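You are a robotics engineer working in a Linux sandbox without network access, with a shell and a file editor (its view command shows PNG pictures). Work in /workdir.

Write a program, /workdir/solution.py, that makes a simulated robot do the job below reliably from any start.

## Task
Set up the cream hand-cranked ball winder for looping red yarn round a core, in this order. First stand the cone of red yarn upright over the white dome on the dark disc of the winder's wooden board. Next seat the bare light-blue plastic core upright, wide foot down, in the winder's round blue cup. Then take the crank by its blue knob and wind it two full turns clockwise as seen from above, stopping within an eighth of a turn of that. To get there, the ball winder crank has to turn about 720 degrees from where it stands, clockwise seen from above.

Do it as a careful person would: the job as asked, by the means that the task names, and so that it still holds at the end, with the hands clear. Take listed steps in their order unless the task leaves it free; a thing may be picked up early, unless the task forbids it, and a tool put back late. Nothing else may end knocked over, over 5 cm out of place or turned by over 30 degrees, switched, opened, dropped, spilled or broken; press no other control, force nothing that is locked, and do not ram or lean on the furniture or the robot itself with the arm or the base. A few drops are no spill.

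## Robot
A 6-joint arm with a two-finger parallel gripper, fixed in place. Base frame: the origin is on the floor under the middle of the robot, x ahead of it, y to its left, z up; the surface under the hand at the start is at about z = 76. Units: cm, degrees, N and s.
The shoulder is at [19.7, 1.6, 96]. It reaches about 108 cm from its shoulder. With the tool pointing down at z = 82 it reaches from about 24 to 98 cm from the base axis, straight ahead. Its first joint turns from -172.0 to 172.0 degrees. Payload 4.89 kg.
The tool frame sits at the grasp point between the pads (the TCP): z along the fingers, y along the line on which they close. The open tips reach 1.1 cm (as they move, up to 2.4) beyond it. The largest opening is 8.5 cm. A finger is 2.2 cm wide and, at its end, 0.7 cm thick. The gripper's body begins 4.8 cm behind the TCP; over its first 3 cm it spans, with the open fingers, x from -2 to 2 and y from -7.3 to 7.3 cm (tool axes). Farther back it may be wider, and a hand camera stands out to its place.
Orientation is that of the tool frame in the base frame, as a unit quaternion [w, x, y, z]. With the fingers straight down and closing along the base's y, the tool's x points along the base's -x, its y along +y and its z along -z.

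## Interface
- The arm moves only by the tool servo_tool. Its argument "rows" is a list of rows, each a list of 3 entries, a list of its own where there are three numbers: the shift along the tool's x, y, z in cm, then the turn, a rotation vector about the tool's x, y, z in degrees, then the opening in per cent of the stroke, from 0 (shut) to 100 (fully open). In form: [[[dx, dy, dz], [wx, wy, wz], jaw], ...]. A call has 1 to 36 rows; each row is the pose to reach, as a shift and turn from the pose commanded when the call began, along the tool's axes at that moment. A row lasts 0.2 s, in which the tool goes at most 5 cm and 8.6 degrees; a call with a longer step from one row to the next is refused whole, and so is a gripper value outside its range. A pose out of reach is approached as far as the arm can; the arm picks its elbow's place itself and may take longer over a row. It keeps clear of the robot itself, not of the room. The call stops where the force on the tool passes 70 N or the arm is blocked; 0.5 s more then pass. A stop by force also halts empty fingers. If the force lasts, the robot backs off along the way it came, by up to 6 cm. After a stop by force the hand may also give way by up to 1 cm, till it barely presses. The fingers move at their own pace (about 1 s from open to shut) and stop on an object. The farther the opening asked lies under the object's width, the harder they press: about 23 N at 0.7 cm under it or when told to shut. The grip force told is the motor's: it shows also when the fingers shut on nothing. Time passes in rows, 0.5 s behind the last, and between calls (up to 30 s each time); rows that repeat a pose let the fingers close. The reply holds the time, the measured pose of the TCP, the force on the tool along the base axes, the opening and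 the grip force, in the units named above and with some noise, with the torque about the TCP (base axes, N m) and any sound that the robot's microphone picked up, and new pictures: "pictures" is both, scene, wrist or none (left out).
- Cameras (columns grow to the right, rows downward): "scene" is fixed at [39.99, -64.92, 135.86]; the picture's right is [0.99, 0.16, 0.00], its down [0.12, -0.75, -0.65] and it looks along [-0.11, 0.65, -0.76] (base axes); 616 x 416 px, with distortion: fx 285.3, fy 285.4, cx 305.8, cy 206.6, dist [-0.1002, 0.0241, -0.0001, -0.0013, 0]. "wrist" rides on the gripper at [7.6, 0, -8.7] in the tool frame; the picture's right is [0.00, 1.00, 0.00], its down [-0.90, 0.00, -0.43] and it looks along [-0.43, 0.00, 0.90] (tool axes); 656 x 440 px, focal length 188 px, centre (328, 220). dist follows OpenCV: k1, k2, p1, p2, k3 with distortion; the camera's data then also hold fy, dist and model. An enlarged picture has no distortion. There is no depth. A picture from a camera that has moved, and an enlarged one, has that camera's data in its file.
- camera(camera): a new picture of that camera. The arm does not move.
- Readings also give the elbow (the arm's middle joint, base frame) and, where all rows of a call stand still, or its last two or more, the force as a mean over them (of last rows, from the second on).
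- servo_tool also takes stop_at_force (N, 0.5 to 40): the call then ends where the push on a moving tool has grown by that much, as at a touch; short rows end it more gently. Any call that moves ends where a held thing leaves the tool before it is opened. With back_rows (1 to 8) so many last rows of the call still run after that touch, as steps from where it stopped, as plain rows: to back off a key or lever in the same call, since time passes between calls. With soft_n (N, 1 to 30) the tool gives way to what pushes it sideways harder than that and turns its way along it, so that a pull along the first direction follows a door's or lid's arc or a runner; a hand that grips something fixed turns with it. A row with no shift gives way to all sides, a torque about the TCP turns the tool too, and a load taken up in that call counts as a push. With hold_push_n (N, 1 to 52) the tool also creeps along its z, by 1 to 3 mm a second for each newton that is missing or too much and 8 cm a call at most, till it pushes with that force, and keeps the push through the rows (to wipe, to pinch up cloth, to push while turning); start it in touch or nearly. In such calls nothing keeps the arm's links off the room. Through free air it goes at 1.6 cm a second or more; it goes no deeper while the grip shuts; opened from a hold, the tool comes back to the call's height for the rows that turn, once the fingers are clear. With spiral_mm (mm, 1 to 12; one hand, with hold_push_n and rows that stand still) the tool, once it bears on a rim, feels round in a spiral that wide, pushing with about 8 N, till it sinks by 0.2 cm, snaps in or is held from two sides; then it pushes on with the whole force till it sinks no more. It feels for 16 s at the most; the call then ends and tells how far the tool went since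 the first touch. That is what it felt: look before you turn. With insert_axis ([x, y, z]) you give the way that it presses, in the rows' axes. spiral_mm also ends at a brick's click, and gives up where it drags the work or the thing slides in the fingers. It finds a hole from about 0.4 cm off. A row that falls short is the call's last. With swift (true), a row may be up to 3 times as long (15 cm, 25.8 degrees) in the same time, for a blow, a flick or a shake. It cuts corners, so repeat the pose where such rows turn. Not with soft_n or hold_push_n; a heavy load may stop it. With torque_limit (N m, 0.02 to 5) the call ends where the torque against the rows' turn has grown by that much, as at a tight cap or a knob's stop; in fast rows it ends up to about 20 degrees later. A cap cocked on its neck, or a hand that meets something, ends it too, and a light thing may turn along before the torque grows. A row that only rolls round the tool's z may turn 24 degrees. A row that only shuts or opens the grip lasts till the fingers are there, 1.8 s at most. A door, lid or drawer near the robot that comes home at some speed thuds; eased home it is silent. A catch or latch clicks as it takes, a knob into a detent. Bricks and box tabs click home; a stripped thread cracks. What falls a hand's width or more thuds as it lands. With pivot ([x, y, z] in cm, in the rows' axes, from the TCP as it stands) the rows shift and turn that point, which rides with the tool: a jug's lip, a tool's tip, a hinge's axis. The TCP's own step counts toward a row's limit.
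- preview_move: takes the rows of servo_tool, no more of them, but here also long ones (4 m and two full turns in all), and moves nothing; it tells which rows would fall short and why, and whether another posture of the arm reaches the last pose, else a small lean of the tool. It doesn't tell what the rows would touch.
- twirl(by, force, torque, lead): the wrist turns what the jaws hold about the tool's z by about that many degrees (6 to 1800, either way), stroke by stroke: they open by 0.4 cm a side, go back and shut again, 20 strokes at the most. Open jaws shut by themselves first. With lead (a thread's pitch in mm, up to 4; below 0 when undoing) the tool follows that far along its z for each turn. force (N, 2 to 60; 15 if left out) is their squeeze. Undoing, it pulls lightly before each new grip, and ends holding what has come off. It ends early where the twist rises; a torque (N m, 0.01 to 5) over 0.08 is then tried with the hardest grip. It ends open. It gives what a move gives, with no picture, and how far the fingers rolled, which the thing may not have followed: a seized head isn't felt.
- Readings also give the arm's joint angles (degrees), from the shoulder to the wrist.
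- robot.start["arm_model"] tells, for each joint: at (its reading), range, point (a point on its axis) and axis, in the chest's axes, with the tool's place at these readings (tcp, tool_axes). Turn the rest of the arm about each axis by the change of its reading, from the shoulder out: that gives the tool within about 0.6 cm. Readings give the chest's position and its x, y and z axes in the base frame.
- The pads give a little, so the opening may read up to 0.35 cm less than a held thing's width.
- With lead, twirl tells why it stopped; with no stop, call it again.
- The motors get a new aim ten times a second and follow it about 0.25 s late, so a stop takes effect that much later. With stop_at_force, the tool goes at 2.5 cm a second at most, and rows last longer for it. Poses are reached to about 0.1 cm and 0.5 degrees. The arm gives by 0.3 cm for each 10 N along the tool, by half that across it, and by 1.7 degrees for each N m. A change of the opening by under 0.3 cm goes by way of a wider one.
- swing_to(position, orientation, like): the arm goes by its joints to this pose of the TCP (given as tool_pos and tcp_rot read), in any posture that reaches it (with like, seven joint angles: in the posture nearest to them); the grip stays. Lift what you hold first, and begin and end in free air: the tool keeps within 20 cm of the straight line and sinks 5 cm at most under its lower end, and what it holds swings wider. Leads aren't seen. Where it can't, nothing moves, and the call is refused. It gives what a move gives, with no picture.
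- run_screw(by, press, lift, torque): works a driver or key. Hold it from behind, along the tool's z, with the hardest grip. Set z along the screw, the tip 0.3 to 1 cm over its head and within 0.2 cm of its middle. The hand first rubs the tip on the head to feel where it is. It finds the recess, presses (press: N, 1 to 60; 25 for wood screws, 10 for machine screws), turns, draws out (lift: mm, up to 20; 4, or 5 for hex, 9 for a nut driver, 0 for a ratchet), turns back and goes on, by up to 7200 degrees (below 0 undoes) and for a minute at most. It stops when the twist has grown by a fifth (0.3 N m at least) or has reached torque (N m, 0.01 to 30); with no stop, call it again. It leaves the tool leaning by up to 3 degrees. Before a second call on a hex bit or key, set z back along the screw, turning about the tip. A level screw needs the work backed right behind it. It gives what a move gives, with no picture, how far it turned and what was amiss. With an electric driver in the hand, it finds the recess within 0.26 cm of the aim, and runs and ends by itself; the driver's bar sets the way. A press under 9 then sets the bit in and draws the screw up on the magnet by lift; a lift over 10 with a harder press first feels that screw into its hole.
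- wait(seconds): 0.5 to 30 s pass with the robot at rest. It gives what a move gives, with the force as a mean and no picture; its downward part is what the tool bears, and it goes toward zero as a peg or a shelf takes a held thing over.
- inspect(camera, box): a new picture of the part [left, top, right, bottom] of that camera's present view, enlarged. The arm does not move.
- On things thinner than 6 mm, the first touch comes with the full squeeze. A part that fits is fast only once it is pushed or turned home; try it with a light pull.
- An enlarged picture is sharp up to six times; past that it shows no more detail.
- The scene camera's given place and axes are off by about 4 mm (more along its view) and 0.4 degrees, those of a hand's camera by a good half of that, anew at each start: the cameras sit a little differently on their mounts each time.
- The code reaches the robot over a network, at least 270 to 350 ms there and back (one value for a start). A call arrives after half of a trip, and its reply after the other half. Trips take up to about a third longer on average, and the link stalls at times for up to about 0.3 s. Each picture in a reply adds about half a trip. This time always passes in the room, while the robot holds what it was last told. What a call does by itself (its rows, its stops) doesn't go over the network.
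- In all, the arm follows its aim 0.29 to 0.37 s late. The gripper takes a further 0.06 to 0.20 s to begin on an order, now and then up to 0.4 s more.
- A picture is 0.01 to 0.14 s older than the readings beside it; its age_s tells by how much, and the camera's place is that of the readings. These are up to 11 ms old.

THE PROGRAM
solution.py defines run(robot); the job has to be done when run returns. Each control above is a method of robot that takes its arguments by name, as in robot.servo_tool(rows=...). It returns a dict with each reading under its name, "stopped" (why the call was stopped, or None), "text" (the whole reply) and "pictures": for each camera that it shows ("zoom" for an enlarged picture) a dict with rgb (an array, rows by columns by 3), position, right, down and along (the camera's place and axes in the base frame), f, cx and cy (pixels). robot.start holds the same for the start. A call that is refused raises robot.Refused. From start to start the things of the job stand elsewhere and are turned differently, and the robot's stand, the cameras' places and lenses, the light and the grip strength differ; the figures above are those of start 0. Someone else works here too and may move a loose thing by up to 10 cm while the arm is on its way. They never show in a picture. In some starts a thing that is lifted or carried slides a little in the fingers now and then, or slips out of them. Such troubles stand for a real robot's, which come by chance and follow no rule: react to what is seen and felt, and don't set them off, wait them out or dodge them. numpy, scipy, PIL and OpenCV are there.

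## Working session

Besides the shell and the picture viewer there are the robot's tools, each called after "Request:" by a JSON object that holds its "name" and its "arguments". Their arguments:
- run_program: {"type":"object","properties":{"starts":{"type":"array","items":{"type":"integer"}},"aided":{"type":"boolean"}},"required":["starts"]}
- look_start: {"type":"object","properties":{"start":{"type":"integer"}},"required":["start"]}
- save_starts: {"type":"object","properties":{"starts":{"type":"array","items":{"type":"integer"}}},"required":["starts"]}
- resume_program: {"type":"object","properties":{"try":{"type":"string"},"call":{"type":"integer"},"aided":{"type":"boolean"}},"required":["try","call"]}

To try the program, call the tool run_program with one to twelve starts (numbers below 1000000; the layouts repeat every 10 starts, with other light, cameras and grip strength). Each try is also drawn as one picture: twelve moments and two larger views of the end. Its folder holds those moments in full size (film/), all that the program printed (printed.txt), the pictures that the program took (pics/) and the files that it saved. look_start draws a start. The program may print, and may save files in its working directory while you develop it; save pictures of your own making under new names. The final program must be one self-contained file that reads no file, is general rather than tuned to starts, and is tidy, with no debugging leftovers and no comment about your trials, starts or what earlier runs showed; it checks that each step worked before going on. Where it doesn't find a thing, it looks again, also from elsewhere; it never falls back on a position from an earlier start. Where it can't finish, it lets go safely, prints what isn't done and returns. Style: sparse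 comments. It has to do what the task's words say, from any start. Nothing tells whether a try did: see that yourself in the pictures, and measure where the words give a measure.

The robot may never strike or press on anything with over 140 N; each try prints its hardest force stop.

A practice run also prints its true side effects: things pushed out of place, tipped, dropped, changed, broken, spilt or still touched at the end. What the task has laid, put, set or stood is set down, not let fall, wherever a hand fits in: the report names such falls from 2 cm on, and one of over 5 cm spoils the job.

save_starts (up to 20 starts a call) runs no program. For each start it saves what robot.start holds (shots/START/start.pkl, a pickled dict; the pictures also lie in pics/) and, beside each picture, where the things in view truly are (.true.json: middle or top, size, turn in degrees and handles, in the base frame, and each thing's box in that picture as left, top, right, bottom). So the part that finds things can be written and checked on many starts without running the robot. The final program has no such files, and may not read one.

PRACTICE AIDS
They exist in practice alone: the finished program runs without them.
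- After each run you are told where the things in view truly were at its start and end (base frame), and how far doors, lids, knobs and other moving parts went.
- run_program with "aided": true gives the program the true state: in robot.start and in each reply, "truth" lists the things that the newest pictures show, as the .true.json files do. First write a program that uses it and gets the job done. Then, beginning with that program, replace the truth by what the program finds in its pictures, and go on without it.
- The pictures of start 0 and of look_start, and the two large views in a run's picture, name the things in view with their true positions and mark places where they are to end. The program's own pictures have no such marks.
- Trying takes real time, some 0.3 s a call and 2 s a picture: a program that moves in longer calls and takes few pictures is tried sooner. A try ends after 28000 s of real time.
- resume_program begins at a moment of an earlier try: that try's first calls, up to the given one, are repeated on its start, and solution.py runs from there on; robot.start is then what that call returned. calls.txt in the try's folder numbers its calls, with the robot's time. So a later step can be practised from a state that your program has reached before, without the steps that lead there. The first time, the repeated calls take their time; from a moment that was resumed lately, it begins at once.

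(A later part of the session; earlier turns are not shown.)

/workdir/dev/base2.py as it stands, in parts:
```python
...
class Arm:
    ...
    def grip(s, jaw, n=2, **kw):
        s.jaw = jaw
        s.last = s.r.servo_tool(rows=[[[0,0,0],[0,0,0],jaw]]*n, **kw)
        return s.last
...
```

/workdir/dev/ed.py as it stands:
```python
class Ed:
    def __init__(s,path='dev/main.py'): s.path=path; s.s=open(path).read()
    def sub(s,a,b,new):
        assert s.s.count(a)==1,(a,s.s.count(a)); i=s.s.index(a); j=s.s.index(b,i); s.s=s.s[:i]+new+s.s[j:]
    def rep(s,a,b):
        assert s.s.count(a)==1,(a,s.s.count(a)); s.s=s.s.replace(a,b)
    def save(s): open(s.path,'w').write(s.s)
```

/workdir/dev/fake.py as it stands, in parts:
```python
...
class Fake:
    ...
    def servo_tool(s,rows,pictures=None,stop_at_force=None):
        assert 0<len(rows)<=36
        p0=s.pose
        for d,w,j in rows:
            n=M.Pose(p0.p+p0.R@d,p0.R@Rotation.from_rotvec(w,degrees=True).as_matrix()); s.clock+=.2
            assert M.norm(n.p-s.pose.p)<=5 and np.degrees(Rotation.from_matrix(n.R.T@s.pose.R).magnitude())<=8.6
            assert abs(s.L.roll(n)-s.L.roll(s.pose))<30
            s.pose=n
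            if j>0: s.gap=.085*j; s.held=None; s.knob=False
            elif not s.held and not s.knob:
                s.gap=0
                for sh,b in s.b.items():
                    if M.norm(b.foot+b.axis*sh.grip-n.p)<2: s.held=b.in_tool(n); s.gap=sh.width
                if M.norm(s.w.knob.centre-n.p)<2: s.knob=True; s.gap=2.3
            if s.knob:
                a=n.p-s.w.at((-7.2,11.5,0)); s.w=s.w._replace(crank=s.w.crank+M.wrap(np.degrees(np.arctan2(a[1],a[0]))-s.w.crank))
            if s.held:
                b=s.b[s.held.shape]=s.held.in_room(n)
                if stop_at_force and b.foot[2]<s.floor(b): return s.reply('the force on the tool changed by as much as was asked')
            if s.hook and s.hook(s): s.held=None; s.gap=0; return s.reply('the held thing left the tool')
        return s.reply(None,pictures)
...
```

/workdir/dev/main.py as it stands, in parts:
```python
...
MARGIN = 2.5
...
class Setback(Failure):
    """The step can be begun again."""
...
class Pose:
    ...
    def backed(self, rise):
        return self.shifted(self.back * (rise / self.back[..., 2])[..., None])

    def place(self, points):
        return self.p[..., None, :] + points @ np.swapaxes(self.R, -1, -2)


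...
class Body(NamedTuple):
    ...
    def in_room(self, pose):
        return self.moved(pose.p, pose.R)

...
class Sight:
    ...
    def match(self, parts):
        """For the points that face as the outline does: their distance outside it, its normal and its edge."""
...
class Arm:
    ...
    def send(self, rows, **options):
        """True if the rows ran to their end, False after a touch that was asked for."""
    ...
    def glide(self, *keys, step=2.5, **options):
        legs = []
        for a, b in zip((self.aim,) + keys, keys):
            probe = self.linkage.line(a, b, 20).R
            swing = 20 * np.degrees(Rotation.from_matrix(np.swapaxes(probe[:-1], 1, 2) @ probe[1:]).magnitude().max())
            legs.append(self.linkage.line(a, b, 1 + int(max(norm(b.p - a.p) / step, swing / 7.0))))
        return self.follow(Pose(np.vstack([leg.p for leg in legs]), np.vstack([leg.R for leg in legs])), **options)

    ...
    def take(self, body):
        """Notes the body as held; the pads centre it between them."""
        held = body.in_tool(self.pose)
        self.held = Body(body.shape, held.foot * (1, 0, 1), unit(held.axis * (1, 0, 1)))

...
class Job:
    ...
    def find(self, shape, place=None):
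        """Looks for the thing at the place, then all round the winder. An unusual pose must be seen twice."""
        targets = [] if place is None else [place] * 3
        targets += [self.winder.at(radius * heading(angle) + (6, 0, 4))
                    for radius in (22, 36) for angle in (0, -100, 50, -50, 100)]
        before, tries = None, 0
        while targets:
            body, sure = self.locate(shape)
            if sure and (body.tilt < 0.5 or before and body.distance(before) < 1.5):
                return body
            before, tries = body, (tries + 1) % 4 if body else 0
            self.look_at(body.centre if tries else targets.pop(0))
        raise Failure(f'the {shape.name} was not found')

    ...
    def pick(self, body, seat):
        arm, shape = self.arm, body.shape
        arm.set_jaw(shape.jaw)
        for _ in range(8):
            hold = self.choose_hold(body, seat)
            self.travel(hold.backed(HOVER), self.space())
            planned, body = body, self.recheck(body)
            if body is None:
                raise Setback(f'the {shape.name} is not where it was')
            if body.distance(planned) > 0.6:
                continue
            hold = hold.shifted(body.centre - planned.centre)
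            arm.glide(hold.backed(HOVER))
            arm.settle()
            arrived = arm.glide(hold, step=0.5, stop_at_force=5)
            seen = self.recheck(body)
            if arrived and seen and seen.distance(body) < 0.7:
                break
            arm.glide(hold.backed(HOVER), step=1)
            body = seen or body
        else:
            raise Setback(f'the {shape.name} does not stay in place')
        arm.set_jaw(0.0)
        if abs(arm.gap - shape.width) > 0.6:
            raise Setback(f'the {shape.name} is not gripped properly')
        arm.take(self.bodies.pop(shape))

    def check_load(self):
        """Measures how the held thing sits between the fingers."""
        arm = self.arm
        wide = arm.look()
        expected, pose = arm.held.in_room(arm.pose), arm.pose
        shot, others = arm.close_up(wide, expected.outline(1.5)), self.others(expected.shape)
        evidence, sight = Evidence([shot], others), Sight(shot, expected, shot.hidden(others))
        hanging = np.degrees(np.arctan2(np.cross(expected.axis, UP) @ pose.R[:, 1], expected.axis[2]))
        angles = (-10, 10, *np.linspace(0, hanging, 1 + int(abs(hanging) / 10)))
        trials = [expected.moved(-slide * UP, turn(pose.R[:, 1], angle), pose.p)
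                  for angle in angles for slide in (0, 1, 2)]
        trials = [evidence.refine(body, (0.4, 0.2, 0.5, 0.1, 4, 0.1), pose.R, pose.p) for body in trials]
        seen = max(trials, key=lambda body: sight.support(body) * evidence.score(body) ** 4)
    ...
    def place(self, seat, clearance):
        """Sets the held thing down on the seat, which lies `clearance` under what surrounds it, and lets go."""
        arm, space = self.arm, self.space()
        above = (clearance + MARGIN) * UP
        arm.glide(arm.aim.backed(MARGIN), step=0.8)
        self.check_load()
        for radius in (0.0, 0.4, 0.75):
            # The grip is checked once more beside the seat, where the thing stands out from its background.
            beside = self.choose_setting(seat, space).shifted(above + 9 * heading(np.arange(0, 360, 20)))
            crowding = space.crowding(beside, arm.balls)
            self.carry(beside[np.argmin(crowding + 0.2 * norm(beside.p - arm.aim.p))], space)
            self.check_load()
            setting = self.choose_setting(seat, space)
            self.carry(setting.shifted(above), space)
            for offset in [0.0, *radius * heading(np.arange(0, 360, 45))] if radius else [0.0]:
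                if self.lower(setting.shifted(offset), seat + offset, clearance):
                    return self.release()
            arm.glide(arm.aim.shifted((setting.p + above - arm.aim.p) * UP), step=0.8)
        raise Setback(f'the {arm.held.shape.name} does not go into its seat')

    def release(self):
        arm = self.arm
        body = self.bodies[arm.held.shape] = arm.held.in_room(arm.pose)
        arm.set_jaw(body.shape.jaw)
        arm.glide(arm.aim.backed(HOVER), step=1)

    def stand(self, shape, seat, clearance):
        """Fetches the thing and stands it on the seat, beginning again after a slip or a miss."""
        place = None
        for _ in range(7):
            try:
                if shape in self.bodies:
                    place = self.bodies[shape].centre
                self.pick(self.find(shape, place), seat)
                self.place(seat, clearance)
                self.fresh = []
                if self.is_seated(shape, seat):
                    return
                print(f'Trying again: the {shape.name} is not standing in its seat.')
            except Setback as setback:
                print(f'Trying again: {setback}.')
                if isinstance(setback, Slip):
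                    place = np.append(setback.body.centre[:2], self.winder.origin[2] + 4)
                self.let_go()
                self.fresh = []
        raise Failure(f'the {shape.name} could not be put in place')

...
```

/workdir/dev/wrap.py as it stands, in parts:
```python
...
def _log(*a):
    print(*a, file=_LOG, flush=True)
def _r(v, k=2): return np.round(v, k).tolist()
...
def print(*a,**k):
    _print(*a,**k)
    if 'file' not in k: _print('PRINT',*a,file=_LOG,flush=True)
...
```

```bash
cd /workdir; for n in 20 21 22 23 24 25 26 27 28 29; do echo "== $n"; grep -E '^winder|^   call|^release|^is_seated|PRINT|False|None' runs/011_start$n/log.txt | sed -E 's/stopped in row [0-9]+: //; s/; the commanded[^[]*//; s/the force on the tool changed by as much as was asked/touch/' | grep -v '^   call.*touch' | cut -c1-170; done
```

```text
== 20
winder True cup [-0.02, 0.03, 0.03] seat [-0.05, 0.0, 0.03] knob [-0.07, 0.02, -0.07] mount [0.07, 0.04, -0.57, 0.22, 0.1, 0.0] scores [0.97, 0.93] cpu 6.0
release call 35 foot [66.06, -29.32, 78.11] F [-0.2, -0.4, 0.7] t 102.6
is_seated True [0.94] red cone c=[65.9, -29.3, 86.7] tilt=0.5 ERR=[-0.12, -0.05, 0.2] truetilt=0
locate core [17, 18] core c=[92.4, -26.8, 78.3] tilt=107.3 ERR=[3.5, 0.72, -2.43] truetilt=0 False [0.34] [0.8, 0.78, 0.77, 0.74] cpu 0.6
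release call 64 foot [55.96, -22.14, 81.56] F [0.2, 0.1, -0.7] t 173.1
is_seated True [0.93] core c=[56.2, -22.1, 86.3] tilt=3.4 ERR=[0.2, 0.1, 0.17] truetilt=0
is_seated True [0.96] red cone c=[65.9, -29.3, 86.7] tilt=0.1 ERR=[-0.06, 0.02, 0.2] truetilt=0
is_seated True [0.97] red cone c=[65.9, -29.3, 86.8] tilt=0.2 ERR=[-0.06, -0.05, 0.3] truetilt=0
is_seated True [0.92] core c=[55.8, -22.3, 86.4] tilt=3.0 ERR=[-0.2, -0.08, 0.25] truetilt=0
PRINT Done: the crank has turned 719 degrees.
== 21
winder True cup [-0.13, 0.04, -0.02] seat [-0.19, 0.02, -0.02] knob [-0.08, 0.06, -0.12] mount [-0.2, -0.07, 0.03, 0.24, -0.24, -0.07] scores [0.96, 0.92] cpu 5.4
release call 37 foot [57.34, -48.89, 78.08] F [0.4, 0.8, 0.4] t 104.9
is_seated True [0.91] red cone c=[57.3, -48.7, 86.7] tilt=0.4 ERR=[-0.14, 0.09, 0.19] truetilt=0
locate core [17, 18, 19] core c=[84.5, -23.5, 79.9] tilt=2.6 ERR=[0.59, 0.87, -0.78] truetilt=0 False [0.62] [0.93, 0.71, 0.71, 0.61] cpu 1.0
release call 68 foot [45.17, -50.91, 81.47] F [-0.2, 0.1, 1.4] t 188.2
is_seated True [0.91] core c=[45.2, -51.0, 86.4] tilt=1.2 ERR=[-0.05, 0.0, 0.26] truetilt=0
is_seated True [0.96] red cone c=[57.2, -48.8, 86.3] tilt=0.4 ERR=[-0.15, 0.03, -0.19] truetilt=0
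is_seated True [0.9] red cone c=[57.3, -48.7, 86.7] tilt=0.1 ERR=[-0.15, 0.12, 0.19] truetilt=0
is_seated True [0.93] core c=[45.1, -50.9, 86.3] tilt=0.3 ERR=[-0.08, 0.07, 0.21] truetilt=0
PRINT Done: the crank has turned 719 degrees.
== 22
winder True cup [0.09, -0.02, -0.06] seat [0.05, 0.04, -0.06] knob [0.11, -0.09, -0.16] mount [-0.33, -0.17, 0.02, -0.21, 0.07, -0.08] scores [0.98, 0.95] cpu 7.3
release call 32 foot [66.2, -22.26, 78.69] F [0.7, -0.4, 0.1] t 97.2
is_seated True [0.97] red cone c=[66.3, -22.2, 86.7] tilt=0.2 ERR=[0.1, -0.11, 0.18] truetilt=0
release call 62 foot [56.13, -15.07, 81.35] F [-0.2, -0.8, 0.9] t 173.4
is_seated True [0.94] core c=[56.2, -15.1, 86.2] tilt=1.7 ERR=[0.07, 0.02, 0.12] truetilt=0
is_seated True [0.96] red cone c=[66.2, -22.2, 86.7] tilt=0.2 ERR=[0.04, -0.06, 0.17] truetilt=0
is_seated True [0.98] red cone c=[66.3, -22.2, 86.7] tilt=0.2 ERR=[0.09, -0.08, 0.23] truetilt=0
is_seated True [0.93] core c=[56.3, -15.2, 86.3] tilt=0.3 ERR=[0.17, -0.07, 0.16] truetilt=0
PRINT Done: the crank has turned 720 degrees.
== 23
winder True cup [0.1, 0.02, 0.0] seat [0.04, -0.04, 0.0] knob [0.14, -0.04, -0.1] mount [-0.37, -0.11, -0.11, -0.11, -0.17, 0.01] scores [0.98, 0.94] cpu 6.6
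release call 34 foot [66.09, -29.29, 78.01] F [0.4, 1.3, -1.4] t 95.6
is_seated True [0.98] red cone c=[66.2, -29.3, 86.8] tilt=0.6 ERR=[0.07, 0.01, 0.3] truetilt=0
release call 60 foot [56.14, -22.15, 81.41] F [-0.3, -0.3, 0.6] t 159.8
is_seated True [0.95] core c=[56.3, -22.1, 86.4] tilt=1.8 ERR=[0.16, 0.07, 0.27] truetilt=0
is_seated True [0.96] red cone c=[66.2, -29.3, 86.7] tilt=0.3 ERR=[0.06, -0.01, 0.22] truetilt=0
is_seated True [0.98] red cone c=[66.3, -29.1, 86.5] tilt=2.2 ERR=[0.21, 0.17, 0.02] truetilt=0
is_seated True [0.92] core c=[56.1, -22.3, 86.4] tilt=2.7 ERR=[0.0, -0.1, 0.26] truetilt=0
PRINT Done: the crank has turned 720 degrees.
== 24
winder True cup [0.09, -0.07, 0.05] seat [0.05, -0.1, 0.05] knob [0.05, -0.08, -0.05] mount [-0.08, -0.07, 0.23, -0.56, -0.03, 0.11] scores [0.97, 0.94] cpu 8.5
release call 32 foot [66.16, -29.35, 78.12] F [0.5, 0.1, -0.1] t 96.7
is_seated True [0.98] red cone c=[66.0, -29.4, 86.8] tilt=0.4 ERR=[0.02, -0.11, 0.29] truetilt=0
release call 57 foot [56.03, -22.07, 81.79] F [-0.5, 0.4, -0.5] t 155.9
is_seated True [0.94] core c=[56.0, -22.2, 86.4] tilt=0.9 ERR=[0.11, -0.12, 0.32] truetilt=0
is_seated True [0.96] red cone c=[66.0, -29.4, 86.5] tilt=0.1 ERR=[0.03, -0.09, -0.05] truetilt=0
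is_seated True [0.98] red cone c=[66.2, -29.2, 86.5] tilt=2.6 ERR=[0.18, 0.09, 0.02] truetilt=0
is_seated True [0.92] core c=[55.7, -22.3, 86.4] tilt=3.7 ERR=[-0.15, -0.24, 0.3] truetilt=0
PRINT Done: the crank has turned 719 degrees.
== 25
winder True cup [0.02, 0.1, 0.02] seat [-0.01, 0.07, 0.02] knob [-0.01, 0.06, -0.08] mount [0.27, -0.18, -0.06, 0.06, 0.1, -0.17] scores [0.97, 0.96] cpu 8.1
   call 26 t 81.7 the held thing left the tool[] [47.96, -34.53, 96.87] [0.3, 0.0, -0.3] gap 0.01
PRINT Trying again: the red cone slipped out.
locate red cone [15] red cone c=[42.2, -35.7, 84.7] tilt=0.0 ERR=[0.03, 0.15, 0.02] truetilt=0 False [0.66] [0.97, 0.97, 0.95, 0.94] cpu 0.5
release call 52 foot [66.16, -29.31, 78.08] F [1.5, -0.7, -0.4] t 140.7
is_seated True [0.97] red cone c=[66.3, -29.0, 86.5] tilt=2.2 ERR=[0.14, 0.33, 0.01] truetilt=0
release call 81 foot [55.99, -22.01, 81.44] F [-0.2, -0.5, 0.6] t 209.5
is_seated True [0.91] core c=[56.2, -22.1, 86.4] tilt=1.8 ERR=[0.16, 0.06, 0.29] truetilt=0
is_seated True [0.97] red cone c=[66.2, -29.2, 86.7] tilt=0.2 ERR=[0.0, 0.13, 0.24] truetilt=0
is_seated True [0.98] red cone c=[66.3, -29.0, 86.5] tilt=2.1 ERR=[0.13, 0.3, 0.04] truetilt=0
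is_seated True [0.91] core c=[56.0, -22.2, 86.4] tilt=1.2 ERR=[-0.01, 0.01, 0.28] truetilt=0
PRINT Done: the crank has turned 719 degrees.
== 26
winder True cup [0.04, 0.05, -0.0] seat [0.04, 0.16, -0.0] knob [-0.06, 0.14, -0.1] mount [0.08, -0.06, 0.33, 0.08, -0.41, -0.05] scores [0.97, 0.92] cpu 3.8
release call 33 foot [69.65, -25.53, 78.06] F [-0.3, 0.0, 0.6] t 100.0
is_seated True [0.91] red cone c=[69.6, -25.4, 86.6] tilt=0.1 ERR=[0.01, 0.16, 0.14] truetilt=0
locate core [17, 18] core c=[90.3, -14.7, 80.7] tilt=0.0 ERR=[0.33, 0.25, 0.05] truetilt=0 False [0.64] [0.98, 0.97, 0.97, 0.97] cpu 0.7
release call 59 foot [59.56, -18.38, 81.66] F [-0.4, -0.3, 1.8] t 170.2
is_seated True [0.92] core c=[59.5, -18.4, 86.5] tilt=2.1 ERR=[-0.01, -0.06, 0.35] truetilt=0
is_seated True [0.93] red cone c=[69.6, -25.4, 86.6] tilt=0.3 ERR=[0.01, 0.21, 0.15] truetilt=0
is_seated True [0.91] red cone c=[69.6, -25.4, 86.8] tilt=0.3 ERR=[0.03, 0.22, 0.26] truetilt=0
is_seated True [0.91] core c=[59.6, -18.3, 86.4] tilt=1.6 ERR=[0.03, -0.04, 0.33] truetilt=0
PRINT Done: the crank has turned 719 degrees.
== 27
winder True cup [-0.02, -0.1, 0.02] seat [-0.07, -0.05, 0.02] knob [-0.02, -0.04, -0.08] mount [0.07, -0.15, -0.43, -0.13, 0.0, -0.22] scores [0.97, 0.94] cpu 4.7
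release call 36 foot [69.53, -25.87, 78.14] F [-1.0, 0.5, 0.3] t 103.0
is_seated True [0.98] red cone c=[69.5, -25.7, 86.9] tilt=1.3 ERR=[-0.05, 0.03, 0.4] truetilt=0
release call 64 foot [59.35, -18.6, 81.45] F [0.4, -0.6, 0.7] t 170.5
is_seated True [0.88] core c=[59.4, -18.8, 86.4] tilt=1.5 ERR=[-0.04, -0.06, 0.3] truetilt=0
is_seated True [0.97] red cone c=[69.4, -25.8, 86.7] tilt=0.2 ERR=[-0.11, -0.07, 0.2] truetilt=0
is_seated True [0.97] red cone c=[69.6, -25.6, 86.5] tilt=2.5 ERR=[0.06, 0.13, 0.01] truetilt=0
is_seated True [0.92] core c=[59.5, -18.7, 86.4] tilt=3.1 ERR=[0.14, -0.01, 0.34] truetilt=0
PRINT Done: the crank has turned 719 degrees.
== 28
winder True cup [-0.07, -0.06, 0.07] seat [-0.04, 0.1, 0.07] knob [-0.24, 0.05, -0.03] mount [0.25, -0.07, 0.17, 0.14, -0.18, 0.27] scores [0.97, 0.94] cpu 3.8
   call 25 t 76.5 the held thing left the tool[] [49.6, -30.55, 96.06] [-0.6, 0.0, 0.1] gap 0.0
PRINT Trying again: the red cone slipped out.
locate red cone [15] red cone c=[56.9, -29.7, 81.1] tilt=92.0 ERR=[-0.45, 0.48, 0.65] truetilt=88 False [0.65] [0.98, 0.97, 0.86, 0.85] cpu 0.6
release call 54 foot [69.62, -25.69, 77.71] F [-0.2, -0.9, -0.1] t 150.3
is_seated True [0.99] red cone c=[69.5, -25.7, 86.6] tilt=1.5 ERR=[-0.04, 0.04, 0.11] truetilt=0
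release call 80 foot [59.51, -18.55, 81.43] F [0.3, -0.9, 0.6] t 215.2
is_seated True [0.94] core c=[59.6, -18.5, 86.4] tilt=1.6 ERR=[-0.04, 0.01, 0.31] truetilt=0
is_seated True [0.94] red cone c=[69.4, -25.6, 86.3] tilt=0.4 ERR=[-0.1, 0.07, -0.19] truetilt=0
is_seated True [0.98] red cone c=[69.4, -25.6, 86.8] tilt=0.1 ERR=[-0.14, 0.06, 0.31] truetilt=0
is_seated True [0.92] core c=[59.6, -18.6, 86.5] tilt=3.2 ERR=[0.03, 0.02, 0.37] truetilt=0
PRINT Done: the crank has turned 719 degrees.
== 29
winder True cup [0.01, -0.12, 0.01] seat [-0.01, -0.03, 0.01] knob [-0.04, -0.05, -0.09] mount [0.13, -0.09, -0.33, 0.2, -0.37, 0.1] scores [0.98, 0.94] cpu 3.8
   call 27 t 84.2 the held thing left the tool[] [41.36, -27.82, 98.68] [-0.7, -1.1, 0.0] gap 0.01
PRINT Trying again: the red cone slipped out.
locate red cone [15] red cone c=[37.4, -29.3, 84.7] tilt=0.0 ERR=[-0.03, 0.01, 0.01] truetilt=0 False [0.62] [0.92, 0.91, 0.91, 0.79] cpu 0.5
release call 54 foot [69.62, -25.82, 78.12] F [1.1, -0.8, 0.3] t 151.7
is_seated True [0.98] red cone c=[69.5, -25.9, 86.7] tilt=0.2 ERR=[-0.01, -0.09, 0.25] truetilt=0
release call 81 foot [59.54, -18.59, 81.56] F [0.8, 0.1, 0.3] t 219.8
is_seated True [0.92] core c=[59.4, -18.7, 86.3] tilt=0.9 ERR=[-0.06, -0.12, 0.24] truetilt=0
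is_seated True [0.97] red cone c=[69.5, -25.9, 86.6] tilt=0.4 ERR=[-0.04, -0.08, 0.06] truetilt=0
is_seated True [0.98] red cone c=[69.5, -25.9, 86.7] tilt=0.2 ERR=[-0.02, -0.09, 0.25] truetilt=0
is_seated True [0.93] core c=[59.5, -18.7, 86.3] tilt=0.2 ERR=[0.01, -0.09, 0.24] truetilt=0
PRINT Done: the crank has turned 719 degrees.
```

```bash
cd /workdir; grep -v route runs/011_start22/log.txt | sed -n '11,22p' | cut -c1-230; echo; sed -n '/PRINT Trying/,/release/p' runs/011_start28/log.txt | cut -c1-230; echo;  grep -B8 'left the tool' runs/011_start29/log.txt | cut -c1-200; grep -B4 'left the tool' runs/011_start28/log.txt | cut -c1-200
```

```text
hold [37.4, -25.3, 89.9] az=30 lean=0 cpu 0.2
recheck call 18 red cone c=[37.3, -25.4, 84.6] tilt=0.0 ERR=[0.02, -0.06, -0.06] truetilt=0 [0.99, 0.99, 0.99] cpu 0.2
recheck call 21 red cone c=[37.3, -25.4, 84.6] tilt=0.0 ERR=[0.04, -0.05, -0.06] truetilt=0 [0.87, 0.87, 0.68, 0.66] cpu 0.2
picked call 22 gap 6.45 24.0 held [0.03, -0.0, 14.05] [-0.0, -0.0, -1.0]
load call 25 [-0.01, 0.0, 13.8] [0.011, 0.0, -1.0] red cone c=[37.4, -25.3, 87.4] tilt=0.6 ERR=[0.09, -0.02, 0.18] truetilt=0 [0.87, 0.87, 0.68, 0.66] gap 6.45
setting [66.1, -22.4, 91.5] az=60 lean=1
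load call 28 [-0.08, 0.0, 13.79] [0.017, 0.0, -1.0] red cone c=[61.6, -30.2, 91.9] tilt=0.6 ERR=[0.01, 0.04, 0.17] truetilt=0 [0.87, 0.87, 0.68, 0.66] gap 6.45
setting [66.1, -22.4, 91.5] az=75 lean=1
   call 32 t 97.2 stopped in row 11: the force on the tool changed by as much as was asked; the commanded pose now lies on the row's line, as far along as the tool got [] [66.18, -22.35, 92.48] [0.7, -0.4, 0.1] gap 6.4
release call 32 foot [66.2, -22.26, 78.69] F [0.7, -0.4, 0.1] t 97.2
look_at [66.0, -22.0, 86.0] from [65.0, -13.0, 108.0] az=100 lean=30 shot 17 call 36 cpu 0.6
look_at [66.0, -22.0, 86.0] from [64.0, -31.0, 108.0] az=-100 lean=30 shot 18 call 38 cpu 0.4

PRINT Trying again: the red cone slipped out.
  route [50.0, -31.0, 100.0] [[50.0, -31.0, 100.0], [48.0, -28.0, 100.0], [45.0, -23.0, 101.0], [45.0, -23.0, 101.0]] cpu 0.1
look_at [49.0, -30.0, 80.0] from [45.0, -23.0, 101.0] az=120 lean=30 shot 15 call 30 cpu 0.4
locate red cone [15] red cone c=[56.9, -29.7, 81.1] tilt=92.0 ERR=[-0.45, 0.48, 0.65] truetilt=88 False [0.65] [0.98, 0.97, 0.86, 0.85] cpu 0.6
  route [45.0, -23.0, 101.0] [[45.0, -23.0, 101.0], [46.0, -24.0, 102.0], [60.0, -31.0, 104.0], [60.0, -31.0, 104.0]] cpu 0.1
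look_at [57.0, -30.0, 81.0] from [60.0, -31.0, 104.0] az=-20 lean=15 shot 16 call 32 cpu 0.5
locate red cone [15, 16] red cone c=[57.3, -30.1, 80.4] tilt=88.4 ERR=[0.03, 0.14, 0.01] truetilt=88 True [0.97] [0.97, 0.97, 0.85, 0.79] cpu 0.6
  route [60.0, -31.0, 104.0] [[60.0, -31.0, 104.0], [60.0, -30.0, 104.0], [62.0, -22.0, 102.0], [62.0, -22.0, 102.0]] cpu 0.1
look_at [57.0, -30.0, 80.0] from [62.0, -22.0, 102.0] az=60 lean=30 shot 17 call 34 cpu 0.4
locate red cone [15, 16, 17] red cone c=[57.3, -30.1, 80.5] tilt=89.1 ERR=[0.01, 0.13, 0.08] truetilt=88 True [0.96] [0.96, 0.78, 0.73, 0.72] cpu 0.8
hold [62.0, -27.5, 80.6] az=-141 lean=36 cpu 0.2
  route [62.0, -22.0, 102.0] [[62.0, -22.0, 102.0], [62.0, -23.0, 101.0], [67.0, -27.0, 98.0], [65.0, -27.0, 90.0]] cpu 0.1
recheck call 37 red cone c=[57.4, -30.1, 80.6] tilt=90.3 ERR=[0.08, 0.07, 0.15] truetilt=88 [0.99, 0.99, 0.99, 0.98] cpu 0.2
recheck call 41 red cone c=[57.3, -30.2, 80.4] tilt=89.4 ERR=[0.04, -0.02, 0.0] truetilt=88 [0.99, 0.99, 0.99, 0.94] cpu 0.3
picked call 42 gap 6.43 29.7 held [11.58, -0.0, 8.36] [-0.835, 0.0, -0.55]
load call 45 [11.61, -0.0, 9.29] [-0.78, 0.0, -0.626] red cone c=[57.4, -30.2, 82.6] tilt=84.4 ERR=[-0.43, -0.23, 0.18] truetilt=87 [0.99, 0.99, 0.99, 0.94] gap 6.43
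setting [69.6, -25.7, 92.7] az=-165 lean=51
  route [63.0, -27.0, 83.0] [[63.0, -27.0, 83.0], [60.0, -25.0, 88.0], [61.0, -29.0, 98.0], [61.0, -29.0, 98.0]] cpu 0.2
load call 48 [11.37, -0.0, 9.41] [-0.771, 0.0, -0.637] red cone c=[61.2, -28.7, 92.1] tilt=0.7 ERR=[-0.18, -0.03, -0.23] truetilt=2 [0.99, 0.99, 0.99, 0.94] gap 6.39
setting [69.5, -25.7, 92.6] az=-165 lean=50
  route [61.0, -29.0, 98.0] [[61.0, -29.0, 98.0], [62.0, -28.0, 98.0], [70.0, -26.0, 98.0], [70.0, -26.0, 98.0]] cpu 0.2
   call 54 t 150.3 stopped in row 15: the force on the tool changed by as much as was asked; the commanded pose now lies on the row's line, as far along as the tool got [] [69.6, -25.74, 92.47] [-0.2, -0.9, -0.1] gap 6.39
release call 54 foot [69.62, -25.69, 77.71] F [-0.2, -0.9, -0.1] t 150.3

hold [31.4, -32.0, 90.0] az=105 lean=0 cpu 0.3
  route [68.0, -24.0, 92.0] [[68.0, -25.0, 98.0], [65.0, -25.0, 98.0], [31.0, -32.0, 99.0], [31.0, -32.0, 99.0]] cpu 0.1
recheck call 17 red cone c=[31.3, -32.1, 84.7] tilt=0.0 ERR=[0.0, -0.17, 0.01] truetilt=0 [0.97, 0.97, 0.97] cpu 0.3
recheck call 22 red cone c=[31.3, -32.0, 84.7] tilt=0.0 ERR=[0.03, -0.11, 0.01] truetilt=0 [0.98, 0.98, 0.76, 0.73] cpu 0.4
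picked call 23 gap 6.48 37.6 held [0.35, 0.0, 14.19] [-0.0, 0.0, -1.0]
load call 26 [0.31, -0.0, 13.9] [0.002, -0.0, -1.0] red cone c=[31.1, -31.9, 87.4] tilt=0.2 ERR=[0.03, -0.08, 0.29] truetilt=1 [0.98, 0.98, 0.76, 0.73] gap 6.48
setting [69.8, -26.1, 91.7] az=135 lean=0
  route [31.0, -32.0, 93.0] [[31.0, -32.0, 99.0], [56.0, -21.0, 99.0], [65.0, -34.0, 99.0], [65.0, -34.0, 97.0]] cpu 0.3
   call 27 t 84.2 stopped in row 15: the held thing left the tool; the commanded pose is now the measured one [] [41.36, -27.82, 98.68] [-0.7, -1.1, 0.0] gap 0.01
picked call 21 gap 6.52 30.1 held [0.06, -0.0, 14.04] [-0.0, -0.0, -1.0]
load call 24 [0.13, -0.0, 16.07] [0.001, 0.0, -1.0] red cone c=[45.4, -34.6, 85.2] tilt=0.2 ERR=[0.0, 0.01, 0.29] truetilt=0 [0.87, 0.87, 0.73, 0.69] gap 6.15
setting [69.7, -25.8, 93.9] az=150 lean=0
  route [45.0, -35.0, 93.0] [[45.0, -35.0, 95.0], [52.0, -28.0, 97.0], [61.0, -29.0, 99.0], [61.0, -29.0, 99.0]] cpu 0.4
   call 25 t 76.5 stopped in row 9: the held thing left the tool; the commanded pose is now the measured one [] [49.6, -30.55, 96.06] [-0.6, 0.0, 0.1] gap 0.0
```

View /workdir/runs/011_start28/film.png

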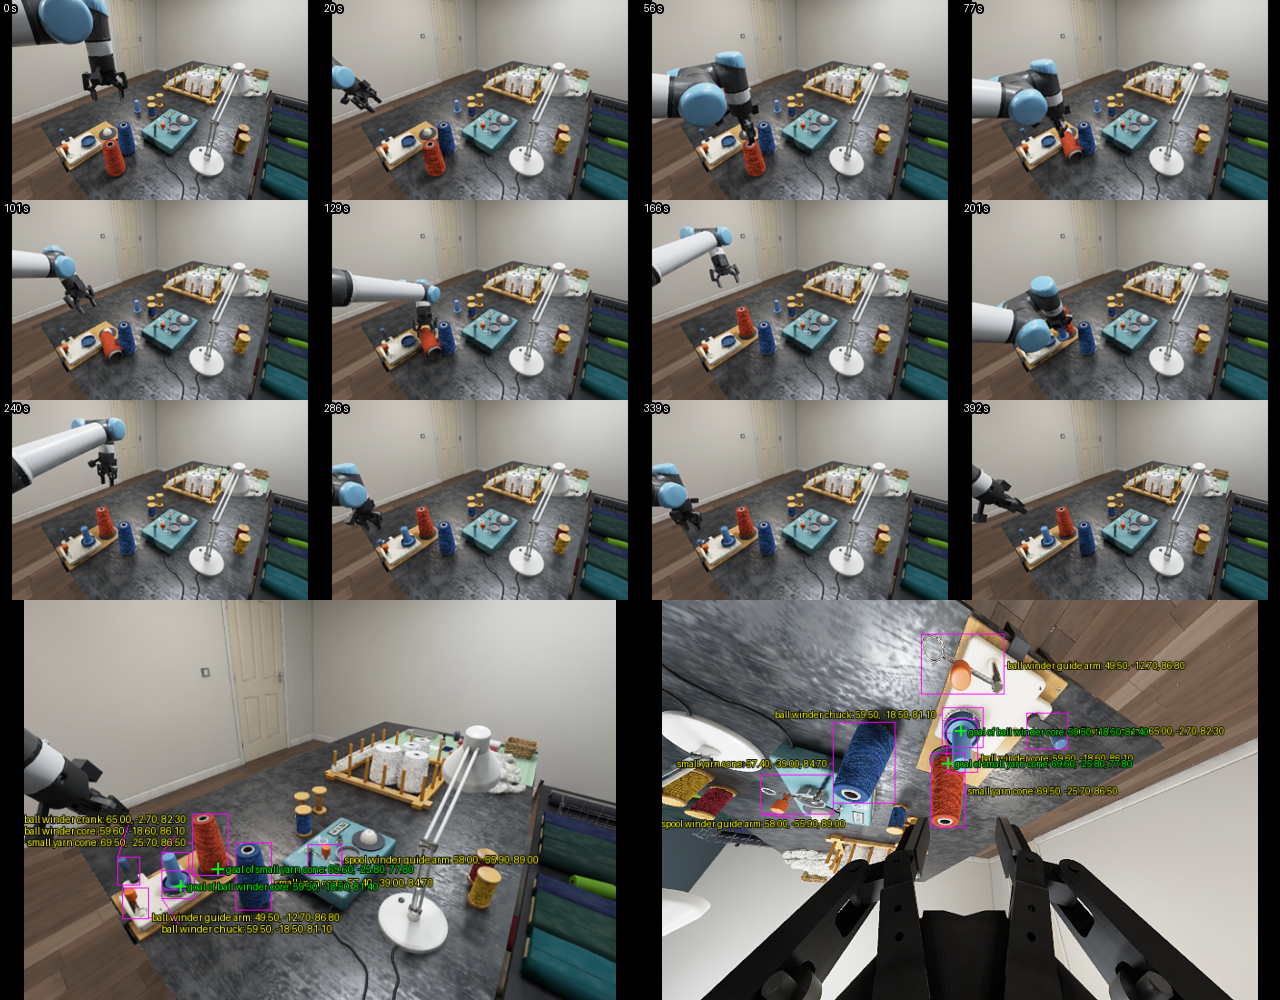

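```bash
cd /workdir; for d in runs/011_start2? runs/009_start*; do echo -n "$d: "; grep -E '^picked|^load call|^   call' $d/log.txt | sed -E 's/^picked call ([0-9]+) gap ([0-9.]+) ([0-9.]+).*/|P \2(\3N)/; s/^load call [0-9]+ \[([-0-9.]+), [-0-9.]+, ([-0-9.]+)\].*gap ([0-9.]+)/L\3[\1,\2]/; s/^   call.*gap ([0-9.]+)/T\1/' | tr '\n' ' '; echo; done; cat runs/011_start29/calls.txt | sed -n '22,32p' | cut -c1-200
```

```text
runs/011_start20: |P 6.51(37.1N) L6.51[-0.02,13.7] L6.51[-0.05,13.65] T6.51 |P 3.47(37.7N) L3.47[0.03,7.39] L3.47[-0.03,7.4] T3.47 
runs/011_start21: |P 6.46(31.3N) L6.46[-0.01,13.91] L6.46[0.05,13.87] T6.46 |P 3.45(31.8N) L3.45[0.15,7.01] L3.45[0.06,7.2] T3.45 
runs/011_start22: |P 6.45(24.0N) L6.45[-0.01,13.8] L6.45[-0.08,13.79] T6.4 |P 3.5(24.9N) L3.5[0.08,7.19] L3.5[0.05,7.29] T3.5 
runs/011_start23: |P 6.48(31.0N) L6.48[-0.02,13.92] L6.48[-0.05,13.82] T6.48 |P 3.46(32.1N) L3.46[0.11,7.14] L3.46[0.05,7.3] T3.46 
runs/011_start24: |P 6.49(27.4N) L6.49[0.22,13.81] L6.49[0.17,13.75] T6.49 |P 3.47(27.9N) L3.47[0.15,7.06] L3.47[0.0,7.0] T3.47 
runs/011_start25: |P 6.53(35.1N) L6.17[0.08,16.35] T0.01 |P 6.51(35.4N) L6.51[-0.04,13.87] L6.45[-0.01,13.97] T6.45 |P 3.49(35.7N) L3.49[0.17,7.0] L3.49[0.1,7.2] T3.49 
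runs/011_start26: |P 6.49(37.1N) L6.49[0.04,13.7] L6.49[-0.05,13.68] T6.49 |P 3.49(38.2N) L3.49[0.02,7.15] L3.49[-0.08,7.1] T3.49 
runs/011_start27: |P 6.48(35.0N) L6.48[0.05,13.78] L6.48[0.08,13.78] T6.48 |P 3.49(35.9N) L3.49[-1.09,7.1] L3.49[-1.18,7.33] T3.49 
runs/011_start28: |P 6.52(30.1N) L6.15[0.13,16.07] T0.0 |P 6.43(29.7N) L6.43[11.61,9.29] L6.39[11.37,9.41] T6.39 |P 3.48(29.4N) L3.48[-2.96,6.69] L3.48[-2.98,6.67] T3.48 
runs/011_start29: |P 6.48(37.6N) L6.48[0.31,13.9] T0.01 |P 6.52(37.5N) L6.12[0.11,16.31] L6.12[0.07,16.27] T6.12 |P 3.49(37.7N) L3.49[-0.95,7.16] L3.49[-0.95,7.1] T3.49 
runs/009_start1: |P 6.52(36.0N) L6.52[0.1,13.75] L6.52[0.06,13.76] T6.52 |P 3.48(36.5N) L3.48[0.06,7.1] L3.48[-0.05,6.98] T3.48 
runs/009_start13: |P 6.49(28.3N) L6.49[-0.24,14.96] T0.02 |P 6.48(28.4N) L6.48[-0.07,13.8] L6.48[-0.09,13.72] T6.48 |P 3.47(28.9N) L3.47[0.07,7.16] T0.0 |P 3.37(29.2N) L3.37[-6.33,2.14] L3.37[-6.62,2.23] T3.37 
runs/009_start15: |P 6.51(40.7N) L6.51[-0.19,13.77] L6.51[-0.24,13.89] T6.43 |P 3.48(41.5N) L3.48[-0.96,7.18] L3.44[-0.97,7.29] T3.44 
runs/009_start8: |P 6.52(19.5N) L6.52[0.04,13.78] L6.52[-0.03,13.77] T6.52 |P 3.47(20.3N) L3.47[2.82,7.33] L3.47[2.98,6.61] T3.47 
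22 72.2 s servo_tool
23 75.5 s servo_tool
24 77.6 s servo_tool
25 78.8 s servo_tool
26 79.4 s inspect
27 84.2 s servo_tool
28 86.6 s servo_tool
29 88.1 s servo_tool
30 90.9 s wait
31 94.1 s servo_tool
32 95.3 s servo_tool
```

```bash
cd /workdir; python3 - <<'E'
import sys; sys.path.insert(0,'dev')
from ed import Ed
e=Ed()
e.rep("""        arm.take(self.bodies.pop(shape))

""","""        arm.take(self.bodies.pop(shape))

    def lift(self):
        \"\"\"Lifts the held thing a little; if it slides in the fingers, sets it back for a new grip.\"\"\"
        arm = self.arm
        start, gripped = arm.aim, arm.held
        arm.glide(start.backed(MARGIN), step=0.8)
        self.check_load()
        if gripped.foot @ gripped.axis - arm.held.foot @ arm.held.axis > 1.2:
            arm.glide(start, step=0.3, stop_at_force=4)
            self.release()
            raise Setback(f'the {gripped.shape.name} slid in the fingers')

""")
e.rep("""        arm.glide(arm.aim.backed(MARGIN), step=0.8)
        self.check_load()
        for radius""","""        for radius""")
e.rep("""                self.place(seat, clearance)
""","""                self.lift()
                self.place(seat, clearance)
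""")
e.rep("""        for _ in range(7):
            try:""","""        for _ in range(9):
            try:""")
e.save()
E
cat > dev/drop.py <<'E'

# ---- injected drops (development only)
import random as _random
_D={}
_carry=Job.carry
def _carry2(self,end,space):
    arm=self.arm; name=arm.held.shape.name
    if 'rng' not in _D: _D['rng']=_random.Random(int(abs(arm.mount[0])*1e7))
    rng=_D['rng']; n=_D.setdefault(name,[0,rng.choice((1,1,2)) if name in DROP else 99]); n[0]+=1
    if n[0]!=n[1]: return _carry(self,end,space)
    follow=arm.follow
    def f(poses,**o):
        k=rng.randint(2,len(poses.p)); follow(poses[:k],**o)
        held=arm.held; _log('INJECT',name,'carry',n[0],'row',k,'of',len(poses.p),'foot',_r(held.in_room(arm.pose).foot,1))
        more=poses[k:k+4] if k<len(poses.p) else poses[k-1:k]
        arm.held=None; arm.jaw=min(100,(arm.gap+1.2)/0.085); follow(more); arm.jaw=0.0
        arm.held=held; arm.send([[[0,0,0],[0,0,0],0]]*2)
    arm.follow=f
    try: _carry(self,end,space)
    finally: del arm.follow
Job.carry=_carry2
DROP=('red cone','core')
E
cat > dev/sum.py <<'E'
import sys,re,glob
for d in sys.argv[1:]:
    print('==',d)
    for l in open(d+'/log.txt'):
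        if re.match(r'INJECT|PRINT|Traceback|\w+Error|hold|is_seated False|winder False',l) or l.startswith('   call') and 'as was asked' not in l or l.startswith('locate') and ' True ' in l and 'tilt=0.0 ' not in l:
            l=re.sub(r'stopped in row \d+: |; the commanded[^[]*| cpu [\d.]+','',l.strip())
            print('  ',l[:150])
E
cat dev/main.py dev/wrap.py dev/drop.py > solution.py; python3 -c "import solution"; rm -f log.txt
```

```text
(no output)
```

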